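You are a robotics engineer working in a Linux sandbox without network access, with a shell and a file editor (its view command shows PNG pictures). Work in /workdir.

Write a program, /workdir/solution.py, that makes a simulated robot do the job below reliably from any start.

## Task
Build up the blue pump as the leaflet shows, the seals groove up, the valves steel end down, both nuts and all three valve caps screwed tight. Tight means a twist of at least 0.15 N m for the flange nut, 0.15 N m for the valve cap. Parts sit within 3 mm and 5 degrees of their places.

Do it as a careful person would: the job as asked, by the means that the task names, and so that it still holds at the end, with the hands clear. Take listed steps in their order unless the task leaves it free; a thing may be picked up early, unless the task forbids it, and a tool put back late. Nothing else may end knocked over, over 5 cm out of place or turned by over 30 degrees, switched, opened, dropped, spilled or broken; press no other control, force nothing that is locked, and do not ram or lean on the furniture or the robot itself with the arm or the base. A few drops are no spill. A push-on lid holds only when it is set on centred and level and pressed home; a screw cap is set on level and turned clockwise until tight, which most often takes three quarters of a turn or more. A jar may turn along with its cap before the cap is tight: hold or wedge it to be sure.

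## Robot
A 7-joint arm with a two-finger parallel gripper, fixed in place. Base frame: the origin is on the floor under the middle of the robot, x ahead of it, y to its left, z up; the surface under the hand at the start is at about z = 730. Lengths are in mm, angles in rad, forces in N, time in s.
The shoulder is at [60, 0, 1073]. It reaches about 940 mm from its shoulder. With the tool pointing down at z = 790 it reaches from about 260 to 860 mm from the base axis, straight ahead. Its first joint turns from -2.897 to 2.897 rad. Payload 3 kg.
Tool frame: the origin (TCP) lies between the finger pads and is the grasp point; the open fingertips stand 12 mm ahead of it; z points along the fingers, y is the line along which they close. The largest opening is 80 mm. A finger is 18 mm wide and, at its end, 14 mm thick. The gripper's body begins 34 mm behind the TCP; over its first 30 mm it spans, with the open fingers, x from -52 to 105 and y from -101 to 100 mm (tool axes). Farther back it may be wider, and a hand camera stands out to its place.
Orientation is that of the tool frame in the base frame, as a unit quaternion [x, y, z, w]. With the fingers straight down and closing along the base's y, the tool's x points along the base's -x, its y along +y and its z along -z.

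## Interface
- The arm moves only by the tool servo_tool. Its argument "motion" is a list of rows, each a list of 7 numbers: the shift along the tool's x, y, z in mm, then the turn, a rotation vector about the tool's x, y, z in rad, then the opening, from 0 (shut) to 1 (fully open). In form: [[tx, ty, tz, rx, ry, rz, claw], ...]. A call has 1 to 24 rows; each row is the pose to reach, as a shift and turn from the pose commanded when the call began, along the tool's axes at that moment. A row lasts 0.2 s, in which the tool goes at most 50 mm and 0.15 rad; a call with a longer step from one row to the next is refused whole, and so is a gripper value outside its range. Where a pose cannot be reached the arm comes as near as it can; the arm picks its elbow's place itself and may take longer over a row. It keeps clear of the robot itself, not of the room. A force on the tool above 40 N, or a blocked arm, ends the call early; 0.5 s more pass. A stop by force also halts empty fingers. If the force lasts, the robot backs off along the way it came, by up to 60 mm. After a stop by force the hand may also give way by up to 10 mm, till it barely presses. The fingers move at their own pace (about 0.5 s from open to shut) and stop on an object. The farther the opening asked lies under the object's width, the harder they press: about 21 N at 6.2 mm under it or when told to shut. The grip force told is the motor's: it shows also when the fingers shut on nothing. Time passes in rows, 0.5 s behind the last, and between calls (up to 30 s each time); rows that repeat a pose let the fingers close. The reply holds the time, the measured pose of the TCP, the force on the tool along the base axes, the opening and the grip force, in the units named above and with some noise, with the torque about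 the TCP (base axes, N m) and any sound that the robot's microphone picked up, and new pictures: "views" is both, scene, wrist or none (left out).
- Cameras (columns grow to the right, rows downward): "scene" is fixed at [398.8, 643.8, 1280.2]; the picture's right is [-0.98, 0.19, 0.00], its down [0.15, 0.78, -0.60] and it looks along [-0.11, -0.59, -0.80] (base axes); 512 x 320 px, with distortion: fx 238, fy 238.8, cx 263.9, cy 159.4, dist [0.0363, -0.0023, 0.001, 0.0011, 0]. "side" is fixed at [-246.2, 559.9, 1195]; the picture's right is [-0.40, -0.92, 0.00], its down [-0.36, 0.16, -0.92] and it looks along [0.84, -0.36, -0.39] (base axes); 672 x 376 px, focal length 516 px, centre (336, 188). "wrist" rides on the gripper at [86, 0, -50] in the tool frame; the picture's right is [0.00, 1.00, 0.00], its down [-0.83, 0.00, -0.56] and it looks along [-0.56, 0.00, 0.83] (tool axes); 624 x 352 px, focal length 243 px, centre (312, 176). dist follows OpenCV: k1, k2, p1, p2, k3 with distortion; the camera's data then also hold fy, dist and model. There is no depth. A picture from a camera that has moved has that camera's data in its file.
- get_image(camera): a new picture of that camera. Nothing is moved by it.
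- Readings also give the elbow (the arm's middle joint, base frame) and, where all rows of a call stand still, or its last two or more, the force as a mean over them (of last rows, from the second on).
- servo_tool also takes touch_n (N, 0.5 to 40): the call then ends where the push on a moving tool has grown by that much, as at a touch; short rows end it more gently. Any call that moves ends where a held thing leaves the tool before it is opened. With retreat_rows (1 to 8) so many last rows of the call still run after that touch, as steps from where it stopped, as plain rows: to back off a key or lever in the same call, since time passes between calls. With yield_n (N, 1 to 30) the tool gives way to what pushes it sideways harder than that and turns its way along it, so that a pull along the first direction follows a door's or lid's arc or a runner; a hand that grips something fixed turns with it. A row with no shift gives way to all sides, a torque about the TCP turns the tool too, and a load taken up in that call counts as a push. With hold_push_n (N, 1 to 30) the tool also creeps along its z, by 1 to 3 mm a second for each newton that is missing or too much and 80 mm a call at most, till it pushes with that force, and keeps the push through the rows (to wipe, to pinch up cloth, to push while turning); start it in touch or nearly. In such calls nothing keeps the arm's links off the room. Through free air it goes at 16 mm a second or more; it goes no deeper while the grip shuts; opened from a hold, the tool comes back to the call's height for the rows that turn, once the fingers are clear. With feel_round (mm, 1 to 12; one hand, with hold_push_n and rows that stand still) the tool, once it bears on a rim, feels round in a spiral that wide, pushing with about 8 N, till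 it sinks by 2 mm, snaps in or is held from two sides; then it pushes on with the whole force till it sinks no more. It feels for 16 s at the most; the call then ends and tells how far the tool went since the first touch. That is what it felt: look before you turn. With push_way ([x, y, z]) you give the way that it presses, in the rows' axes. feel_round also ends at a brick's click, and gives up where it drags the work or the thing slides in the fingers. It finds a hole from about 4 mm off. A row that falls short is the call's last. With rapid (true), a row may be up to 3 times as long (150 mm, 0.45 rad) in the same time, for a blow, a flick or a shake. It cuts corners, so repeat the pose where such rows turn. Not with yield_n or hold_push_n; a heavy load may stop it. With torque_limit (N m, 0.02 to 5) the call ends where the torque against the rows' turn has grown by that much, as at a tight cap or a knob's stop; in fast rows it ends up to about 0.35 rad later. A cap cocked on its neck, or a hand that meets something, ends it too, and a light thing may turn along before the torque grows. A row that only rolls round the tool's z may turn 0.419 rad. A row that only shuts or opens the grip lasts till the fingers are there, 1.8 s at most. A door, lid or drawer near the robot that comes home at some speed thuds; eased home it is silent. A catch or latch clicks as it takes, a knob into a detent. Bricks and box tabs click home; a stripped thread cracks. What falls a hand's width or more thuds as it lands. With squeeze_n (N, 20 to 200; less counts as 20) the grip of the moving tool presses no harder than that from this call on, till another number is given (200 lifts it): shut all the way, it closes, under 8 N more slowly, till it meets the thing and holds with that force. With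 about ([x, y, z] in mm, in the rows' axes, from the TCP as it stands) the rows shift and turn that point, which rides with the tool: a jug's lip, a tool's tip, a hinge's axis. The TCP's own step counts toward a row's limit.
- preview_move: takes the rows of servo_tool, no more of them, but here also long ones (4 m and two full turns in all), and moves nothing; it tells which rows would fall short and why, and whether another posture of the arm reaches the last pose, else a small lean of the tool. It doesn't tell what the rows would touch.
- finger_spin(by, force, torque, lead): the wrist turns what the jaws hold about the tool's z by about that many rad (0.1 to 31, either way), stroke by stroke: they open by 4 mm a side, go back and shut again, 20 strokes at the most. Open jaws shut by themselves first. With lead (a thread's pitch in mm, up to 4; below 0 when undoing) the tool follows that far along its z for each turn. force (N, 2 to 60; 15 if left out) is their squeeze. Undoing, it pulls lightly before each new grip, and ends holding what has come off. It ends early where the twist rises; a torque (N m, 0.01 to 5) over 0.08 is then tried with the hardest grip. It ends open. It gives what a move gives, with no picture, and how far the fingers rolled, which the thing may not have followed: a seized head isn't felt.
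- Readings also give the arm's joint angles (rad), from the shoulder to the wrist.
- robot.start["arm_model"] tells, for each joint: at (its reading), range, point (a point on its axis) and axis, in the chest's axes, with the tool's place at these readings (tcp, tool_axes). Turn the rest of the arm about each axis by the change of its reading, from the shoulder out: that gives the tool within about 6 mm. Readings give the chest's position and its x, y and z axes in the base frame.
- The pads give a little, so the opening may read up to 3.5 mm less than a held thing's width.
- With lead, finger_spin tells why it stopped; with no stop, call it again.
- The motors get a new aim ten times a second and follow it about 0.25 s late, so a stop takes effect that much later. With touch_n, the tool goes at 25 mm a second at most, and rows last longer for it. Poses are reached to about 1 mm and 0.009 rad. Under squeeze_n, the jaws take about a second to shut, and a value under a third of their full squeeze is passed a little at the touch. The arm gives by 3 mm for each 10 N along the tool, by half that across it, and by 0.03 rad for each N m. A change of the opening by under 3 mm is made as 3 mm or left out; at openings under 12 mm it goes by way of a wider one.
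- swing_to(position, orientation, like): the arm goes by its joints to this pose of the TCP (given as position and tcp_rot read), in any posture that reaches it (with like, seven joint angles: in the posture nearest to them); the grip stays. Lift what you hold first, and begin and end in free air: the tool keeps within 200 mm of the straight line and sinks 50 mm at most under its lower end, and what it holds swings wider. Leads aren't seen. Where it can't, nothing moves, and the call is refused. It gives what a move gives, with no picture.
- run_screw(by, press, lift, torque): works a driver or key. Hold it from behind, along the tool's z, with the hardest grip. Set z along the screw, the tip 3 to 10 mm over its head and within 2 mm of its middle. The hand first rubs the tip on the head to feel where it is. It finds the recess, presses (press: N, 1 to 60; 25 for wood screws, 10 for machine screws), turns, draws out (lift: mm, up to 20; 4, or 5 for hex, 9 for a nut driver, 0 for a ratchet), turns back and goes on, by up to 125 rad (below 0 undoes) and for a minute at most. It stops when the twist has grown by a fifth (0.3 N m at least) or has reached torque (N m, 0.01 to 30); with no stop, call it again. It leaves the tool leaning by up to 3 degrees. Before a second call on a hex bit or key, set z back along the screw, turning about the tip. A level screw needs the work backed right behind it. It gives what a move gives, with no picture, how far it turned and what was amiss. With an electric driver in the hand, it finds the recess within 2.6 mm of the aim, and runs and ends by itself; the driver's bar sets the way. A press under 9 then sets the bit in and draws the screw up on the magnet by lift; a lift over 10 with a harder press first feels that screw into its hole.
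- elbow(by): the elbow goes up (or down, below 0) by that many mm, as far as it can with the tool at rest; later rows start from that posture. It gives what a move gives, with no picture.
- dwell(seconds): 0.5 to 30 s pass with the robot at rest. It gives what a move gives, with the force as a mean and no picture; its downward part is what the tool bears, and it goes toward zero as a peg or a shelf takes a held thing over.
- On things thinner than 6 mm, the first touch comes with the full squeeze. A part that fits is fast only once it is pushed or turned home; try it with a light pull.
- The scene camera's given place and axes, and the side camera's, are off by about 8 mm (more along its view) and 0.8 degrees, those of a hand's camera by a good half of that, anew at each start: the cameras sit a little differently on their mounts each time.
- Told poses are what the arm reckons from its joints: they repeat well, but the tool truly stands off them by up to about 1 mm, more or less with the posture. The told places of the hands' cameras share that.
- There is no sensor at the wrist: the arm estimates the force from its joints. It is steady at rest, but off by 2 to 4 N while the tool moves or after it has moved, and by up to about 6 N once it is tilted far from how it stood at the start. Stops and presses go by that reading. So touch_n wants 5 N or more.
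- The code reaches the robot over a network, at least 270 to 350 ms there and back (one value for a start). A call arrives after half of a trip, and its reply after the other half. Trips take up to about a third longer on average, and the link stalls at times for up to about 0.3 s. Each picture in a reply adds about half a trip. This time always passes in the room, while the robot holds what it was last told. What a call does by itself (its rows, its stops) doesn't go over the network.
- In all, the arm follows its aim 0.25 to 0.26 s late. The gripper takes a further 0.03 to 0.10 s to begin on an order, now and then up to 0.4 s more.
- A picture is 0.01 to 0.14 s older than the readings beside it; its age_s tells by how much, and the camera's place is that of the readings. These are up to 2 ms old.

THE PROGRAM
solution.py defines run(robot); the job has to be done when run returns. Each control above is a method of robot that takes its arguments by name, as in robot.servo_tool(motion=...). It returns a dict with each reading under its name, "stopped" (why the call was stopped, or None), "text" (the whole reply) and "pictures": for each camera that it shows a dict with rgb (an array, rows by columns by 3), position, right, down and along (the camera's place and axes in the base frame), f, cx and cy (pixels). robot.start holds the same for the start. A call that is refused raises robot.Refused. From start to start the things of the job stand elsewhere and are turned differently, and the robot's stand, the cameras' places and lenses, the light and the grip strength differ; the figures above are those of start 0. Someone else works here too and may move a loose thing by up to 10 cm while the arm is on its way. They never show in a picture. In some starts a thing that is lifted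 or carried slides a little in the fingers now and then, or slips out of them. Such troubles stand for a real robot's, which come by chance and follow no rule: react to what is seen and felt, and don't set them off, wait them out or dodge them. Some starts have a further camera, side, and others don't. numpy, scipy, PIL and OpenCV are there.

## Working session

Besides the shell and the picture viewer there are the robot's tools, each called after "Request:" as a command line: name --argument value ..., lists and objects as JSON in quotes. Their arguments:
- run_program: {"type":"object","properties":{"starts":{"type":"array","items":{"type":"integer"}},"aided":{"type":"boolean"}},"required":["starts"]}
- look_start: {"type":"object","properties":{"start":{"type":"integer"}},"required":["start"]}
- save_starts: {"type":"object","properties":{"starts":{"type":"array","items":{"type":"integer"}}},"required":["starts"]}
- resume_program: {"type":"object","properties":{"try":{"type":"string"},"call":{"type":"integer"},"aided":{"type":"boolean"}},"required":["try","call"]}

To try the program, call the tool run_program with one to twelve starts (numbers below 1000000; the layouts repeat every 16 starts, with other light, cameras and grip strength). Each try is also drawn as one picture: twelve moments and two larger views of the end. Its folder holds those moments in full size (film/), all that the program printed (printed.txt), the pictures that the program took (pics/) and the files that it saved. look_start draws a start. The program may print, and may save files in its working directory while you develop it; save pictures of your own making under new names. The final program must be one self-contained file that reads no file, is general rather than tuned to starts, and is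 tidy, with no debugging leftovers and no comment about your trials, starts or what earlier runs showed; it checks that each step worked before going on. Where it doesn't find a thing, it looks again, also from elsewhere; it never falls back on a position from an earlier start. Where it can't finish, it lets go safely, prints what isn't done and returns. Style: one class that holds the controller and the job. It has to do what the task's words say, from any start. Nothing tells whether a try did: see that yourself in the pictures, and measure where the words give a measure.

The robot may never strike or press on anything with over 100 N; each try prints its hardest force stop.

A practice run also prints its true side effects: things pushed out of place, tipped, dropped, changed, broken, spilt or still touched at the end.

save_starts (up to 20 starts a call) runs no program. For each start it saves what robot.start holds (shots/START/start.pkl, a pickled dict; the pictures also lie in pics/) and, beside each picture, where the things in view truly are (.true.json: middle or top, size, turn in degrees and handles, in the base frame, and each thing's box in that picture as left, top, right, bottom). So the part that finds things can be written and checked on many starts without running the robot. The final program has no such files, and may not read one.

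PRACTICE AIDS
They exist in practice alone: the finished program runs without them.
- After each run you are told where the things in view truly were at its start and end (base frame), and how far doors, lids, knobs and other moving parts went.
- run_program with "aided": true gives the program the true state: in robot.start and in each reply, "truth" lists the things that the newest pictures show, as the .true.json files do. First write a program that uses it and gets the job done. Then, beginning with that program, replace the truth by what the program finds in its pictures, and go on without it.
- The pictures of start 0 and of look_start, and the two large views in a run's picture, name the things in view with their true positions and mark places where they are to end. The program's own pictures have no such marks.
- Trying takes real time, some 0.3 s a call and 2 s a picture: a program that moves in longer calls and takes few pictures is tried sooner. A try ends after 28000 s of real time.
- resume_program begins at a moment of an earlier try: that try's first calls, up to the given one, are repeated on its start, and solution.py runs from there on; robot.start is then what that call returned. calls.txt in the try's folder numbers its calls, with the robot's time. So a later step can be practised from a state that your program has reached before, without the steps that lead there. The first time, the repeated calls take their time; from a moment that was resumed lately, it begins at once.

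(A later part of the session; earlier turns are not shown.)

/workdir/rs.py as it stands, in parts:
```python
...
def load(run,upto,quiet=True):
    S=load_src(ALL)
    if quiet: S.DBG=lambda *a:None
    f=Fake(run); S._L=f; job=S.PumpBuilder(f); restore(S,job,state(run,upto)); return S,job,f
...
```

```bash
cd /workdir && for s in 57 53 60 61; do echo == $s; grep -e MADE -e RECOVER -e GOT -e GAVE -e NOGRIP -e '^inspect' -e MISSED -e '^pick' -e '!! [0-9s]' -e '^tipping' -e '^draw' -e 'tilted.*head' runs/049_start$s/out.txt | grep -v 'left the tool' | sed 's/np.float64//g; s/array//g; s/ z \[.*//; s/\.0\([],]\)/\1/g; s/  */ /g' | cut -c1-130 | head -48; grep -c '!! reach' runs/049_start$s/out.txt;  grep -m2 '!! reach' runs/049_start$s/out.txt; done
```

```text
== 57
pick 59 cap [582.41 450.64] yaw -0.01 [0. 0. 0.] 12
pick 80 cap [466.1 368.9] yaw 7.85 [ 0. -0.5 0. ] 12
MADE cap 0 90 [ 0.9 -3.6]
pick 106 cap [ 97. 452.] yaw 13.79 [ 0. -0.5 0. ] 10
MADE cap 1 180 [-1.5 -1.4]
RECOVER cap 131
inspect 171 [466.07 364.26] 3 ('cap', 3.14, ([464.82, 366.27]), (0.0), (0.64)) true [465, 367, 739] yaw -175.0 tilt 180
pick 171 cap [464.82 366.27] yaw 2.09 [0. 0.6 0. ] 8.5
pick 197 cap [496.3 364. ] yaw 1.05 [0. 0.9 0. ] 6
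inspect 249 [552.81 634.42] 2 ('cap', 1.57, ([551.78, 634.42]), (1.91), (0.59)) true [552, 635, 742] yaw -161.0 tilt 90
pick 249 cap [551.78 634.42] yaw 1.91 [ 0. -0.2 0. ] 12
pick 275 cap [466.3 369. ] yaw 1.74 [ 0. -0.2 0. ] 12
pick 300 cap [466.1 368.3] yaw 1.75 [ 0. -0.2 0. ] 12
pick 327 cap [466. 368.7] yaw 1.75 [ 0. -0.2 0. ] 12
pick 351 cap [467.5 368. ] yaw 1.74 [ 0. -0.2 0. ] 12
pick 377 cap [465.6 368.3] yaw 1.75 [ 0. -0.2 0. ] 12
pick 399 cap [465.8 368.1] yaw 1.74 [ 0. -0.2 0. ] 12
pick 417 cap [466. 367.9] yaw 1.75 [ 0. -0.2 0. ] 12
pick 436 cap [467.3 367.9] yaw 1.74 [ 0. -0.2 0. ] 12
pick 461 cap [467.3 367.8] yaw 1.74 [ 0. -0.2 0. ] 12
pick 481 cap [466.4 369.1] yaw 1.75 [ 0. -0.2 0. ] 12
pick 511 cap [466.3 368.3] yaw 1.75 [ 0. -0.2 0. ] 12
pick 538 cap [466.9 368.3] yaw 1.75 [ 0. -0.2 0. ] 12
pick 561 cap [466.8 368.3] yaw 1.74 [ 0. -0.2 0. ] 12
pick 584 cap [466.6 368. ] yaw 1.74 [ 0. -0.2 0. ] 12
pick 606 cap [466.1 368.1] yaw 1.75 [ 0. -0.2 0. ] 12
pick 629 cap [465.6 367.9] yaw 1.74 [ 0. -0.2 0. ] 12
pick 653 cap [466.3 368.5] yaw 1.75 [ 0. -0.2 0. ] 12
pick 676 cap [466.1 368.4] yaw 1.75 [ 0. -0.2 0. ] 12
pick 697 cap [466.9 367.8] yaw 1.74 [ 0. -0.2 0. ] 12
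pick 724 cap [466.5 367.6] yaw 1.74 [ 0. -0.2 0. ] 12
pick 751 cap [466.3 368.4] yaw 1.74 [ 0. -0.2 0. ] 12
GAVE UP no cap could be picked up
pick 776 valve [506.76 439.94] yaw 1.57 [0. 0. 0.] 12
pick 801 valve [538.8 418.5] yaw 7.85 [ 0. -0.5 0. ] 12
MADE valve 0 90 [-6.2 5.9]
RECOVER valve 829
inspect 869 [534.1 422.23] 3 ('valve', 1.57, ([532.27, 423. ]), (5.24), (0.52)) true [532, 424, 738] yaw -146.0 tilt 90
pick 869 valve [532.27 423. ] yaw 8.38 [ 0. -0.5 0. ] 12
inspect 932 [536.33 422.36] 3 ('valve', 0, ([536.17, 422.36]), (0.0), (0.64)) true [536, 423, 742] yaw 97.0 tilt 0
pick 932 valve [536.17 422.36] yaw 1.48 [0. 0. 0.] 12
GOT valve 0 944
pick 958 nut [463.69 627.58] yaw 0.27 [0. 0. 0.] 11.5
pick 983 nut [494.4 628.4] yaw 7.59 [ 0. -0.5 0. ] 10
 MISSED 16.5 34.2
NOGRIP namespace(position=([494.4, 628.4, 746.3]), yaw=(7.592182246175334), lean=([ 0. , -0.5, 0. ]), opening=37.2, merit=(9.77652
RECOVER nut 996
inspect 1039 [495.16 631.5 ] 4 ('nut', 0, ([495.13, 631.6 ]), (0.21), (0.78)) true [495, 632, 737] yaw -167.0 tilt 0
0
== 53
pick 59 head [489.6 -95.41] yaw 1.84 [-0.26 0. 0. ] 10
pick 83 head [ 471.6 -170.9] yaw 1.57 [0 0 0] 10
tipping 95 namespace(position=([491.06, -2.39, 775.38]), yaw=(4.710963231562217), lean=([-0.75, 0. , 0. ]), opening=52, merit=(7.7
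 !! tilted 102 ('alloy pump head', 480, -2, 783, 43)
 !! tilted 109 ('alloy pump head', 496, -2, 753, 85)
pick 134 head [495.23 -1.44] yaw 1.57 [0 0 0] 12
 !! tilted 142 ('alloy pump head', 497, -2, 753, 86)
tipping 144 namespace(position=([493.85, -2.39, 778.38]), yaw=(1.5739555720560712), lean=([0.75, 0. , 0. ]), opening=52, merit=(9.
 !! tilted 147 ('alloy pump head', 478, -2, 781, 133)
RECOVER head 151
 !! tilted 154 ('alloy pump head', 500, -2, 754, 180)
pick 178 head [499.37 -1.89] yaw 1.59 [0 0 0] 12
 !! tilted 186 ('alloy pump head', 499, -2, 755, 180)
tipping 188 namespace(position=([491.12, -2.39, 775.46]), yaw=(4.715530318141402), lean=([-0.75, 0. , 0. ]), opening=52, merit=(7.
 !! tilted 193 ('alloy pump head', 479, -1, 783, 137)
 !! tilted 200 ('alloy pump head', 521, -2, 753, 88)
pick 224 head [521. -0.92] yaw 1.53 [0 0 0] 12
 !! tilted 233 ('alloy pump head', 520, -2, 754, 89)
tipping 235 namespace(position=([494.12, -2.39, 778.67]), yaw=(1.570684805178194), lean=([0.75, 0. , 0. ]), opening=52, merit=(9.9
 !! tilted 239 ('alloy pump head', 479, -4, 782, 47)
pick 270 head [502.24 -3.6 ] yaw 1.58 [0 0 0] 12
GOT head 0 283
pick 293 cap [ 415.18 -366.28] yaw 0.89 [0. 0. 0.] 12
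pick 317 cap [498.1 -0.5] yaw 1.57 [0. 0.9 0. ] 12
MADE cap 0 90 [-2.5 5.7]
RECOVER cap 341
inspect 385 [486.48 58.91] 4 ('cap', 1.57, ([485.23, 60.97]), (6.11), (0.58)) true [486, 61, 742] yaw 80.0 tilt 90
pick 385 cap [485.23 60.97] yaw 9.25 [ 0. -0.5 0. ] 12
inspect 447 [496.6 -0.19] 4 ('cap', 0, ([496.42, -1.03]), (-0.0), (0.73)) true [496, -1, 739] yaw 60.0 tilt 0
pick 447 cap [496.42 -1.03] yaw 5.23 [0. 0. 0.] 12
GOT cap 0 459
0
== 60
pick 59 head [360.07 150.5 ] yaw 2.0 [0 0 0] 12
tipping 75 namespace(position=([312.47, 198.68, 775.53]), yaw=(5.4971947798457865), lean=([-0.75, 0. , 0. ]), opening=52, merit=(-
 !! tilted 80 ('alloy pump head', 305, 191, 783, 43)
 !! 82 [311, 198.2, 776.1] 47.2 stopped in row 3: the force on the tool passed its limit at 40 N (the 
 !! tilted 88 ('alloy pump head', 314, 202, 753, 85)
0
== 61
pick 59 cap [346.18 149.38] yaw 1.03 [0. 0. 0.] 12
inspect 130 [346.2 149.44] 4 ('cap', 0, ([346.39, 148.48]), (-0.02), (0.7)) true [346, 149, 739] yaw -122.0 tilt 0
pick 130 cap [346.39 148.48] yaw 1.02 [0. 0. 0.] 12
pick 152 cap [390.6 126.3] yaw 7.59 [ 0. -0.5 0. ] 12
 !! 158 [389.6, 126.9, 759.2] 40.4 stopped in row 7: the arm was blocked (forearm on something outside); 
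 !! 159 [389.4, 124.8, 758.2] 40.4 stopped in row 3: the arm was blocked (forearm on something outside); 
NOGRIP namespace(position=([390.6, 126.3, 746.3]), yaw=(7.592182246175334), lean=([ 0. , -0.5, 0. ]), opening=40.2, merit=(11.9229
RECOVER cap 160
 !! 160 [389, 125.1, 759] 40.4 stopped in row 2: the arm was blocked (forearm on something outside); 
 !! 161 [388.8, 125.2, 759.2] 40.4 stopped in row 2: the arm was blocked (forearm on something outside); 
 !! 162 [388.7, 125, 759.2] 40.4 stopped in row 2: the arm was blocked (forearm on something outside); 
 !! 163 [388.4, 124.7, 759.2] 40.4 stopped in row 2: the arm was blocked (forearm on something outside); 
 !! 164 [388.3, 124.4, 759.3] 22.9 stopped in row 1: the arm was blocked (forearm on something outside); 
 !! 166 [388.4, 123.8, 759.3] 22.9 stopped in row 2: the arm was blocked; the commanded pose is now the m
 !! 168 [388, 124, 759.3] 22.9 stopped in row 1: the arm was blocked; the commanded pose is now the m
inspect 245 [309.12 91.23] 4 None None
inspect 286 [224.23 176.04] 4 None None
inspect 355 [362.89 40.34] 4 None None
inspect 373 [ 77.03 433.35] 3 ('seal', 1.57, ([ 64.83, 423.97]), (7.68), (0.46)) true [54, 439, 734] yaw -47.0 tilt 0
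inspect 443 [487.26 195.96] 4 ('cap', 3.14, ([489.85, 197.23]), (0.0), (0.71)) true [490, 197, 739] yaw -178.0 tilt 180
pick 486 cap [489.85 197.23] yaw 7.59 [ 0. -0.5 0. ] 0
 !! 487 [489.3, 197, 897.7] 40.0 stopped in row 3: the arm was blocked; the commanded pose is now the m
 !! 488 [486.3, 198.4, 883.6] 40.0 stopped in row 1: the arm was blocked (forearm on something outside); 
 !! 489 [479.8, 206.1, 877.4] 40.0 stopped in row 1: the arm was blocked; the commanded pose is now the m
 !! 491 [474.5, 209.9, 840.3] 40.0 stopped in row 1: the arm was blocked; the commanded pose is now the m
 !! 492 [482.9, 202.8, 818.3] 40.0 stopped in row 1: the arm was blocked; the commanded pose is now the m
 !! 499 [487.7, 201.9, 763.5] 23.4 stopped in row 2: the arm was blocked (forearm on something outside); 
 !! 500 [486.6, 201.3, 763] 23.4 stopped in row 2: the arm was blocked (forearm on something outside); 
 !! 501 [486.4, 199.1, 763.6] 23.4 stopped in row 1: the arm was blocked; the commanded pose is now the m
GAVE UP no spot for the cap could be reached
pick 578 valve [550.85 232.92] yaw 0.17 [0. 0. 0.] 0
inspect 660 [550.58 232.19] 4 ('valve', 0, ([550.89, 232.36]), (0.0), (0.65)) true [551, 233, 742] yaw -4.0 tilt 0
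pick 660 valve [550.89 232.36] yaw 0.17 [0. 0.2 0. ] 6
inspect 736 [550.53 232.22] 4 ('valve', 0, ([550.82, 232.45]), (0.0), (0.63)) true [551, 233, 742] yaw -4.0 tilt 0
pick 736 valve [550.82 232.45] yaw 3.23 [0. 0. 0.] 6
inspect 817 [550.89 232.09] 4 ('valve', 0, ([551.02, 232.31]), (0.0), (0.63)) true [551, 233, 742] yaw -4.0 tilt 0
pick 817 valve [551.02 232.31] yaw 3.32 [ 0. -0.2 0. ] 0
inspect 900 [550.88 232.11] 4 ('valve', 0, ([551.23, 232.27]), (0.0), (0.66)) true [551, 233, 742] yaw -4.0 tilt 0
pick 900 valve [551.23 232.27] yaw 0.52 [0. 0.4 0. ] 0
inspect 980 [550.65 232.08] 4 ('valve', 0, ([551.23, 232.21]), (0.0), (0.65)) true [551, 233, 742] yaw -4.0 tilt 0
pick 1135 valve [551.23 232.21] yaw 1.92 [0. 0. 0.] 12
inspect 1231 [299.22 106.78] 4 None None
inspect 1276 [ 44.52 397.98] 3 None None
inspect 1284 [416.41 492.91] 4 None None
inspect 1292 [314.49 688.03] 4 ('retainer', 0, ([319.61, 677.03]), (0.0), (0.55)) true [319, 675, 735] yaw 178.0 tilt 0
GAVE UP no valve could be picked up
pick 1292 nut [537.42 99.27] yaw 1.75 [0. 0. 0.] 12
inspect 1365 [550.92 232.44] 4 ('valve', 0, ([551.15, 232.4 ]), (0.0), (0.65)) true [551, 233, 742] yaw -4.0 tilt 0
1538
  !! reach 170 [347.7, 255.5, 824.6] [2.859, -0.653, -1.929, 2.505, 1.824, -0.572, -2.251]
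  !! reach 171 [347.6, 256.4, 826.2] [2.854, -0.654, -1.92, 2.503, 1.831, -0.578, -2.257]
```

```bash
cd /workdir && cat > jt.py <<'E'
import pickle,sys,numpy as np,math
from scipy.spatial.transform import Rotation as R
np.set_printoptions(precision=2,suppress=True,linewidth=200)
C=pickle.load(open(f'runs/{sys.argv[1]}/log.pkl','rb'))
last=None
for i,(n,kw,r) in enumerate(C):
    if int(sys.argv[2])<=i<=int(sys.argv[3]) and 'joint angles' in r:
        q=np.array(r['joint angles'])
        if last is not None and abs(q-last).max()<0.12: continue
        last=q; p=np.array(r['position']); z=R.from_quat(r['tcp_rot']).as_matrix()[:,2]; b=math.atan2(p[1],p[0]-60)
        print(i,p.round(),'r',round(math.hypot(p[0]-60,p[1])),'b %.2f out %.2f lat %.2f'%(b,z[0]*math.cos(b)+z[1]*math.sin(b),z[1]*math.cos(b)-z[0]*math.sin(b)),q,np.round(r.get('elbow',[0])))
E
python3 jt.py 049_start61 56 160; python3 jt.py 049_start49 180 222; sed -n 8,14p runs/049_start61/out.txt | cut -c1-200
```

```text
57 [562. 322. 931.] r 596 b 0.57 out 0.41 lat -0.12 [ 1.06  0.26 -0.49  2.33 -0.12  0.15 -2.69] [ 168.  114. 1359.]
59 [366. 166. 907.] r 348 b 0.50 out -0.02 lat -0.03 [ 1.3  -0.4  -0.9   2.84 -0.57  0.67 -0.32] [ 102.  -91. 1384.]
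60 [346. 151. 904.] r 323 b 0.49 out 0.01 lat -0.00 [ 1.16 -0.47 -0.83  2.93 -0.62  0.62 -0.11] [  78. -111. 1380.]
61 [346. 149. 800.] r 322 b 0.48 out -0.01 lat -0.00 [ 1.38  0.15 -0.72  2.91  0.63  0.16 -0.99] [ 134.   95. 1377.]
68 [347. 148. 771.] r 323 b 0.48 out -0.00 lat 0.00 [ 1.09  0.28 -0.37  2.82  1.04  0.12 -1.32] [ 160.  130. 1355.]
69 [346. 150. 750.] r 323 b 0.48 out -0.00 lat 0.00 [ 0.97  0.37 -0.21  2.75  1.25  0.09 -1.51] [ 182.  147. 1338.]
77 [346. 148. 765.] r 323 b 0.48 out -0.01 lat -0.00 [ 1.06  0.31 -0.32  2.8   1.08  0.11 -1.35] [ 166.  136. 1350.]
79 [347. 149. 905.] r 323 b 0.48 out -0.00 lat -0.00 [ 1.2  -0.5  -0.87  2.92 -0.64  0.66 -0.1 ] [  81. -120. 1376.]
80 [392. 127. 905.] r 356 b 0.37 out -0.00 lat 0.00 [ 1.28 -0.43 -1.03  2.82 -0.63  0.65 -0.33] [ 101. -109. 1378.]
81 [393. 126. 785.] r 356 b 0.36 out 0.00 lat 0.00 [ 1.18  0.29 -0.6   2.76  0.89  0.21 -1.42] [ 163.  126. 1356.]
87 [392. 126. 930.] r 355 b 0.36 out 0.00 lat 0.00 [ 1.17 -0.5  -0.91  2.82 -0.59  0.73 -0.35] [  79. -123. 1375.]
88 [364. 335. 929.] r 453 b 0.83 out -0.00 lat -0.00 [ 1.56 -0.06 -0.73  2.54 -0.07  0.65  0.1 ] [ 116.   41. 1392.]
89 [389. 197. 931.] r 383 b 0.54 out -0.29 lat -0.07 [ 1.43 -0.16 -0.87  2.54 -0.21  1.01 -0.06] [ 123.   -6. 1393.]
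91 [269. 320. 929.] r 382 b 0.99 out -0.29 lat 0.06 [ 1.59 -0.13 -0.62  2.56 -0.02  0.99  0.21] [ 108.   27. 1395.]
93 [148. 439. 930.] r 447 b 1.37 out -0.25 lat 0.16 [ 1.73  0.06 -0.41  2.37  0.2   0.99  0.4 ] [  77.   98. 1384.]
95 [233. 523. 931.] r 551 b 1.25 out -0.26 lat 0.13 [ 1.7   0.37 -0.52  1.96  0.33  1.16  0.22] [  78.  186. 1341.]
97 [354. 404. 929.] r 500 b 0.94 out -0.29 lat 0.05 [ 1.57  0.26 -0.66  2.14  0.22  1.1  -0.01] [ 111.  144. 1362.]
99 [475. 282. 929.] r 502 b 0.60 out -0.30 lat -0.05 [ 1.37  0.3  -0.78  2.13  0.17  1.11 -0.31] [ 147.  135. 1357.]
101 [441. 329. 930.] r 504 b 0.71 out 0.00 lat -0.00 [ 1.27  0.1  -0.56  2.37  0.07  0.68 -1.7 ] [ 131.   83. 1381.]
102 [453. 261. 930.] r 472 b 0.59 out 0.28 lat -0.08 [ 1.16 -0.07 -0.61  2.66 -0.41  0.27 -2.51] [ 121.   23. 1393.]
104 [332. 383. 930.] r 469 b 0.95 out 0.28 lat -0.09 [ 1.44 -0.07 -0.52  2.66 -0.42  0.28 -2.5 ] [ 107.   43. 1393.]
106 [214. 501. 930.] r 524 b 1.27 out 0.26 lat -0.13 [ 1.58  0.08 -0.31  2.48 -0.34  0.34 -2.35] [  84.  103. 1382.]
108 [297. 587. 930.] r 633 b 1.19 out 0.40 lat -0.17 [ 1.54  0.34 -0.36  2.18 -0.29  0.24 -2.44] [  94.  177. 1345.]
110 [418. 466. 930.] r 588 b 0.92 out 0.42 lat -0.12 [ 1.29  0.23 -0.39  2.36 -0.28  0.13 -2.57] [ 131.  133. 1363.]
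112 [535. 348. 930.] r 589 b 0.63 out 0.42 lat -0.13 [ 1.11  0.24 -0.48  2.36 -0.2   0.14 -2.62] [ 160.  115. 1362.]
114 [427. 234. 915.] r 435 b 0.57 out -0.17 lat -0.09 [ 1.71  0.02 -1.11  2.48 -0.09  0.83 -0.38] [ 128.   52. 1388.]
115 [346. 149. 904.] r 322 b 0.48 out 0.00 lat 0.00 [ 1.04 -0.43 -0.69  2.94 -0.49  0.6   1.61] [  68.  -91. 1386.]
116 [346. 149. 801.] r 323 b 0.48 out -0.00 lat -0.00 [ 1.23  0.13 -0.61  2.92  0.51  0.14  0.9 ] [ 140.   85. 1378.]
118 [346. 150. 904.] r 323 b 0.48 out -0.00 lat -0.01 [ 1.13 -0.46 -0.78  2.93 -0.57  0.63  1.66] [  75. -105. 1382.]
119 [346. 150. 905.] r 323 b 0.48 out -0.00 lat 0.00 [ 1.36 -0.61 -1.07  2.9  -0.82  0.75  0.26] [ 100. -161. 1354.]
120 [347. 150. 775.] r 323 b 0.48 out -0.00 lat -0.00 [ 2.61 -0.35 -2.43  2.79 -1.24  0.24  0.61] [ 231.  -37. 1349.]
122 [346. 149. 905.] r 323 b 0.48 out 0.00 lat -0.00 [ 1.35 -0.6  -1.06  2.9  -0.83  0.74  0.27] [  99. -158. 1356.]
123 [346. 149. 905.] r 322 b 0.48 out 0.00 lat -0.00 [ 1.49 -0.78 -1.22  2.88 -1.01  0.9  -0.79] [ 122. -207. 1318.]
124 [347. 150. 775.] r 324 b 0.48 out -0.00 lat 0.00 [ 1.02  0.25 -0.31  2.84  0.9   0.1  -2.13] [ 163.  118. 1360.]
126 [346. 150. 905.] r 323 b 0.48 out -0.00 lat -0.00 [ 1.13 -0.46 -0.79  2.93 -0.56  0.63 -1.08] [  75. -105. 1382.]
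127 [346. 150. 905.] r 323 b 0.48 out -0.00 lat 0.00 [ 1.37 -0.62 -1.08  2.9  -0.83  0.76 -2.47] [ 102. -163. 1353.]
128 [347. 149. 775.] r 323 b 0.48 out -0.00 lat -0.00 [ 2.57 -0.36 -2.39  2.79 -1.26  0.26 -2.14] [ 232.  -43. 1347.]
130 [346. 148. 906.] r 322 b 0.48 out 0.00 lat -0.00 [ 1.36 -0.62 -1.07  2.9  -0.83  0.75 -2.47] [  99. -162. 1354.]
131 [346. 149. 904.] r 323 b 0.48 out -0.00 lat 0.00 [ 0.96 -0.41 -0.58  2.95 -0.4   0.58 -0.26] [  61.  -77. 1390.]
132 [347. 148. 800.] r 323 b 0.48 out -0.00 lat -0.00 [ 1.14  0.12 -0.53  2.92  0.46  0.13 -0.87] [ 143.   81. 1378.]
134 [347. 149. 771.] r 323 b 0.48 out 0.00 lat -0.00 [ 0.86  0.25 -0.17  2.85  0.8   0.06 -1.13] [ 174.  110. 1358.]
135 [346. 148. 750.] r 322 b 0.48 out 0.00 lat -0.00 [ 0.67  0.35  0.03  2.81  0.93 -0.02 -1.26] [ 204.  116. 1342.]
140 [347. 148. 765.] r 323 b 0.48 out 0.00 lat -0.00 [ 0.79  0.28 -0.11  2.84  0.84  0.04 -1.18] [ 183.  112. 1354.]
141 [347. 147. 904.] r 323 b 0.47 out -0.00 lat 0.00 [ 1.04 -0.43 -0.69  2.94 -0.48  0.6  -0.22] [  67.  -91. 1387.]
142 [389. 127. 905.] r 353 b 0.37 out -0.00 lat -0.00 [ 1.06 -0.35 -0.79  2.85 -0.45  0.59 -0.44] [  85.  -76. 1390.]
143 [390. 127. 785.] r 354 b 0.37 out 0.00 lat 0.00 [ 1.04  0.26 -0.48  2.78  0.79  0.17 -1.35] [ 170.  112. 1359.]
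147 [390. 126. 758.] r 353 b 0.37 out 0.00 lat -0.01 [ 0.88  0.36 -0.29  2.73  0.97  0.12 -1.49] [ 197.  129. 1340.]
152 [390. 127. 905.] r 354 b 0.37 out 0.00 lat -0.00 [ 1.14 -0.38 -0.89  2.84 -0.52  0.61 -0.39] [  90.  -88. 1386.]
153 [365. 334. 914.] r 452 b 0.83 out 0.00 lat -0.00 [ 1.51 -0.02 -0.68  2.55 -0.02  0.61 -0.28] [ 115.   55. 1390.]
154 [364. 337. 915.] r 454 b 0.84 out 0.42 lat 0.22 [ 2.2  -0.2  -1.29  2.73  0.88  0.02 -1.31] [ 147.   15. 1387.]
155 [390. 126. 904.] r 353 b 0.36 out 0.28 lat 0.39 [ 1.11 -0.46 -0.93  3.    0.43  0.21 -1.52] [  76. -115. 1378.]
156 [391. 126. 796.] r 354 b 0.36 out 0.28 lat 0.39 [ 2.08 -0.64 -1.94  2.91  0.53 -0.21 -1.82] [ 230. -147. 1310.]
157 [391. 126. 772.] r 354 b 0.36 out 0.28 lat 0.38 [ 2.18 -0.72 -2.07  2.88  0.5  -0.29 -1.85] [ 256. -154. 1284.]
180 [413.  58. 775.] r 357 b 0.16 out -0.00 lat -0.00 [ 1.77 -0.91 -1.96  2.67 -1.55  0.82 -1.98] [ 189. -248. 1242.]
182 [413.  58. 906.] r 358 b 0.16 out 0.00 lat -0.00 [ 1.39 -0.92 -1.39  2.75 -1.14  1.04 -2.19] [  97. -253. 1277.]
183 [413.  57. 904.] r 357 b 0.16 out -0.13 lat -0.77 [ 1.64  0.07 -1.14  2.59 -0.77  1.17 -0.54] [ 131.   63. 1386.]
184 [413.  60. 796.] r 358 b 0.17 out -0.13 lat -0.77 [ 1.44  0.56 -0.87  2.57 -0.48  0.76 -0.59] [ 151.  203. 1312.]
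191 [413.  59. 746.] r 358 b 0.16 out -0.13 lat -0.77 [ 1.33  0.71 -0.74  2.52 -0.42  0.66 -0.57] [ 175.  231. 1272.]
202 [412.  59. 905.] r 357 b 0.17 out -0.13 lat -0.77 [ 1.71  0.07 -1.2   2.6  -0.77  1.16 -0.53] [ 129.   62. 1386.]
203 [545. -71. 916.] r 490 b -0.15 out 0.11 lat -0.77 [ 1.22  0.44 -1.13  2.38 -0.71  0.82 -0.92] [ 188.  130. 1344.]
204 [545. -69. 915.] r 490 b -0.14 out 0.18 lat 0.02 [ 0.99  0.09 -1.1   2.54  0.24  0.39 -0.29] [ 157.   13. 1385.]
205 [546. -70. 915.] r 491 b -0.14 out 0.45 lat -0.17 [ 1.28  0.25 -1.3   2.69  0.24 -0.06  0.32] [ 165.   73. 1374.]
206 [391. 136. 904.] r 357 b 0.39 out 0.29 lat -0.38 [ 2.62  0.59 -1.8   2.99  0.47  0.19  0.88] [ -40.  150. 1345.]
207 [392. 136. 783.] r 358 b 0.39 out 0.30 lat -0.38 [ 1.63  0.58 -0.82  2.91  0.31 -0.27  1.13] [ 108.  223. 1306.]
214 [391. 136. 756.] r 358 b 0.39 out 0.29 lat -0.37 [ 1.48  0.66 -0.68  2.87  0.27 -0.35  1.19] [ 133.  238. 1284.]
218 [390. 136. 930.] r 356 b 0.39 out 0.30 lat -0.37 [ 1.61  0.09 -0.79  2.55  2.29 -0.57 -1.07] [ 115.   88. 1383.]
219 [480.  15. 929.] r 420 b 0.04 out 0.21 lat -0.05 [-0.29  0.2   0.44  2.2   2.85 -0.57 -2.57] [ 199.   -6. 1368.]
things hea(326,272) val(502,150) sea(288,623) sea(54,439) cap(586,199) dow(544,312) ret(319,674) nut(537,99) dow(318,363) val(551,233) val(490,223) sea(412,578) nut(597,369) cap(346,149) ret(257,471) 
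pick 59 cap [346.18 149.38] yaw 1.03 [0. 0. 0.] 12
   travel [-0.38 -0.38  0.3 ]  [ 1.38  0.15 -0.72  2.91  0.63  0.16 -0.99]
  refind cap [ 0.44 -0.55] str 0.82 share 0.93 true [347.0, 149.0, 739.0] yaw -122.0 tilt 0 z [730.0, 749.0] est [346.63 148.83]
  down [-0.23  0.77 -0.1 ] 
  shut [ 0.27  0.27 -0.2 ] 23.4 41.1 
  inhand shut #76 w 23.4 f 41.1 tool [-0.02 -0.17  9.8 ] tilt 0 yaw -120.0
```

```bash
cd /workdir && cat > t39.py <<'E'
import math
def bend(r,z,a):
    wx=r-207*math.sin(a)-88*math.cos(a); wz=z-1073+207*math.cos(a)-88*math.sin(a)
    d=math.hypot(wx,wz); c=(d*d+392.8**2-326.6**2)/(2*d*392.8)
    return math.pi/2+math.atan2(wz,wx)-math.acos(min(1,c))-.212-a
for z in (746,775,830,905,930):
    print(z,[ (r,round(math.sin(max([a/100 for a in range(-80,120) if bend(r,z,a/100)>0],default=-1)),2)) for r in range(250,900,75)])
E
python3 t39.py; sed -n 14,20p runs/049_start61/out.txt | cut -c1-200; cat > t40.py <<'E'
import pickle,sys,glob,numpy as np,math
from scipy.spatial.transform import Rotation as R
for run in sorted(sum([glob.glob(f'runs/{p}_*') for p in sys.argv[1:]],[])):
    try: C=pickle.load(open(run+'/log.pkl','rb'))
    except: continue
    A=[]
    for i,(n,kw,r) in enumerate(C):
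        if 'joint angles' in r and 'elbow' in r:
            q=r['joint angles']; p=np.array(r['position']); z=R.from_quat(r['tcp_rot']).as_matrix()[:,2]; b=math.atan2(p[1],p[0]-60); e=r['elbow']
            rr=math.hypot(p[0]-60,p[1]); out=z[0]*math.cos(b)+z[1]*math.sin(b)
            A.append((abs(e[1]*math.cos(b)-(e[0]-60)*math.sin(b)),abs(q[4]),q[5],abs(q[0]-b),out-(rr-330)/700,rr,i))
    A=np.array(A); k=A[:,0].argmax()
    print(run[5:],'elbow aside %.0f (r %.0f #%d) J5 %.1f J6min %.2f J1off %.1f out-excess %.2f'%(A[k,0],A[k,5],A[k,6],A[:,1].max(),A[:,2].min(),A[:,3].max(),A[:,4].max()))
E
python3 t40.py 044 045 046 047
```

```text
746 [(250, -0.15), (325, -0.05), (400, 0.04), (475, 0.13), (550, 0.22), (625, 0.31), (700, 0.42), (775, 0.53), (850, 0.67)]
775 [(250, -0.07), (325, 0.01), (400, 0.09), (475, 0.17), (550, 0.26), (625, 0.34), (700, 0.43), (775, 0.54), (850, 0.67)]
830 [(250, 0.1), (325, 0.14), (400, 0.19), (475, 0.25), (550, 0.32), (625, 0.4), (700, 0.48), (775, 0.57), (850, 0.68)]
905 [(250, 0.46), (325, 0.35), (400, 0.34), (475, 0.38), (550, 0.43), (625, 0.48), (700, 0.55), (775, 0.63), (850, 0.72)]
930 [(250, 0.64), (325, 0.43), (400, 0.41), (475, 0.42), (550, 0.46), (625, 0.51), (700, 0.57), (775, 0.64), (850, 0.73)]
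  inhand shut #76 w 23.4 f 41.1 tool [-0.02 -0.17  9.8 ] tilt 0 yaw -120.0
  !! 77 [346.5, 148.5, 764.9] 0.0 stopped in row 3: the held thing left the tool; the commanded pose is 
spots [0]
aside 79 [392.55 126.62 730.  ] 1.13 12
   travel [ 0.35 -0.72  0.2 ]  [ 1.18  0.29 -0.6   2.76  0.89  0.21 -1.42]
  inhand aside #86 w 0.0 f 32.0 tool [-0.98 51.92 46.05] tilt 0 yaw -122.0
   travel [ 0.34 -0.51 -0.9 ]  [ 1.56 -0.06 -0.73  2.54 -0.07  0.65  0.1 ]
044_start14 elbow aside 94 (r 581 #28) J5 0.6 J6min -0.02 J1off 0.8 out-excess 0.02
044_start28 elbow aside 45 (r 544 #44) J5 0.6 J6min -0.04 J1off 0.5 out-excess 0.09
044_start29 elbow aside 97 (r 509 #155) J5 0.8 J6min 0.12 J1off 1.0 out-excess 0.09
044_start7 elbow aside 217 (r 271 #141) J5 1.1 J6min -0.14 J1off 2.2 out-excess 0.19
045_start10 elbow aside 156 (r 532 #323) J5 1.1 J6min 0.03 J1off 2.2 out-excess 0.12
045_start14 elbow aside 94 (r 582 #28) J5 0.6 J6min -0.02 J1off 0.8 out-excess 0.02
045_start2 elbow aside 160 (r 623 #28) J5 0.9 J6min 0.15 J1off 1.1 out-excess -0.06
045_start28 elbow aside 44 (r 542 #44) J5 0.8 J6min 0.13 J1off 0.5 out-excess 0.09
045_start29 elbow aside 74 (r 504 #28) J5 0.5 J6min 0.06 J1off 0.8 out-excess 0.09
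045_start7 elbow aside 234 (r 452 #113) J5 1.4 J6min -0.15 J1off 2.2 out-excess 0.19
046_start16 elbow aside 80 (r 628 #28) J5 0.7 J6min 0.19 J1off 0.6 out-excess -0.05
046_start17 elbow aside 141 (r 549 #28) J5 1.7 J6min -0.28 J1off 2.6 out-excess 0.16
046_start18 elbow aside 127 (r 625 #28) J5 0.7 J6min 0.22 J1off 1.0 out-excess -0.05
046_start19 elbow aside 100 (r 649 #98) J5 1.1 J6min 0.12 J1off 1.1 out-excess 0.02
046_start21 elbow aside 170 (r 494 #345) J5 1.4 J6min -0.16 J1off 1.6 out-excess 0.07
046_start23 elbow aside 321 (r 320 #270) J5 1.8 J6min 0.04 J1off 2.3 out-excess 0.19
047_start29 elbow aside 254 (r 454 #558) J5 2.7 J6min -0.03 J1off 1.9 out-excess 0.31
047_start31 elbow aside 132 (r 687 #1040) J5 1.2 J6min 0.10 J1off 1.2 out-excess -0.05
047_start32 elbow aside 120 (r 640 #635) J5 1.1 J6min 0.22 J1off 1.0 out-excess -0.05
047_start33 elbow aside 78 (r 418 #331) J5 2.3 J6min -0.06 J1off 0.8 out-excess 0.29
047_start34 elbow aside 136 (r 637 #712) J5 1.0 J6min -0.37 J1off 1.1 out-excess 0.15
047_start35 elbow aside 132 (r 410 #333) J5 1.2 J6min 0.12 J1off 2.0 out-excess 0.02
047_start36 elbow aside 127 (r 664 #862) J5 1.2 J6min -0.01 J1off 1.4 out-excess 0.05
047_start9 elbow aside 155 (r 584 #977) J5 1.0 J6min -0.37 J1off 1.2 out-excess 0.16
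```

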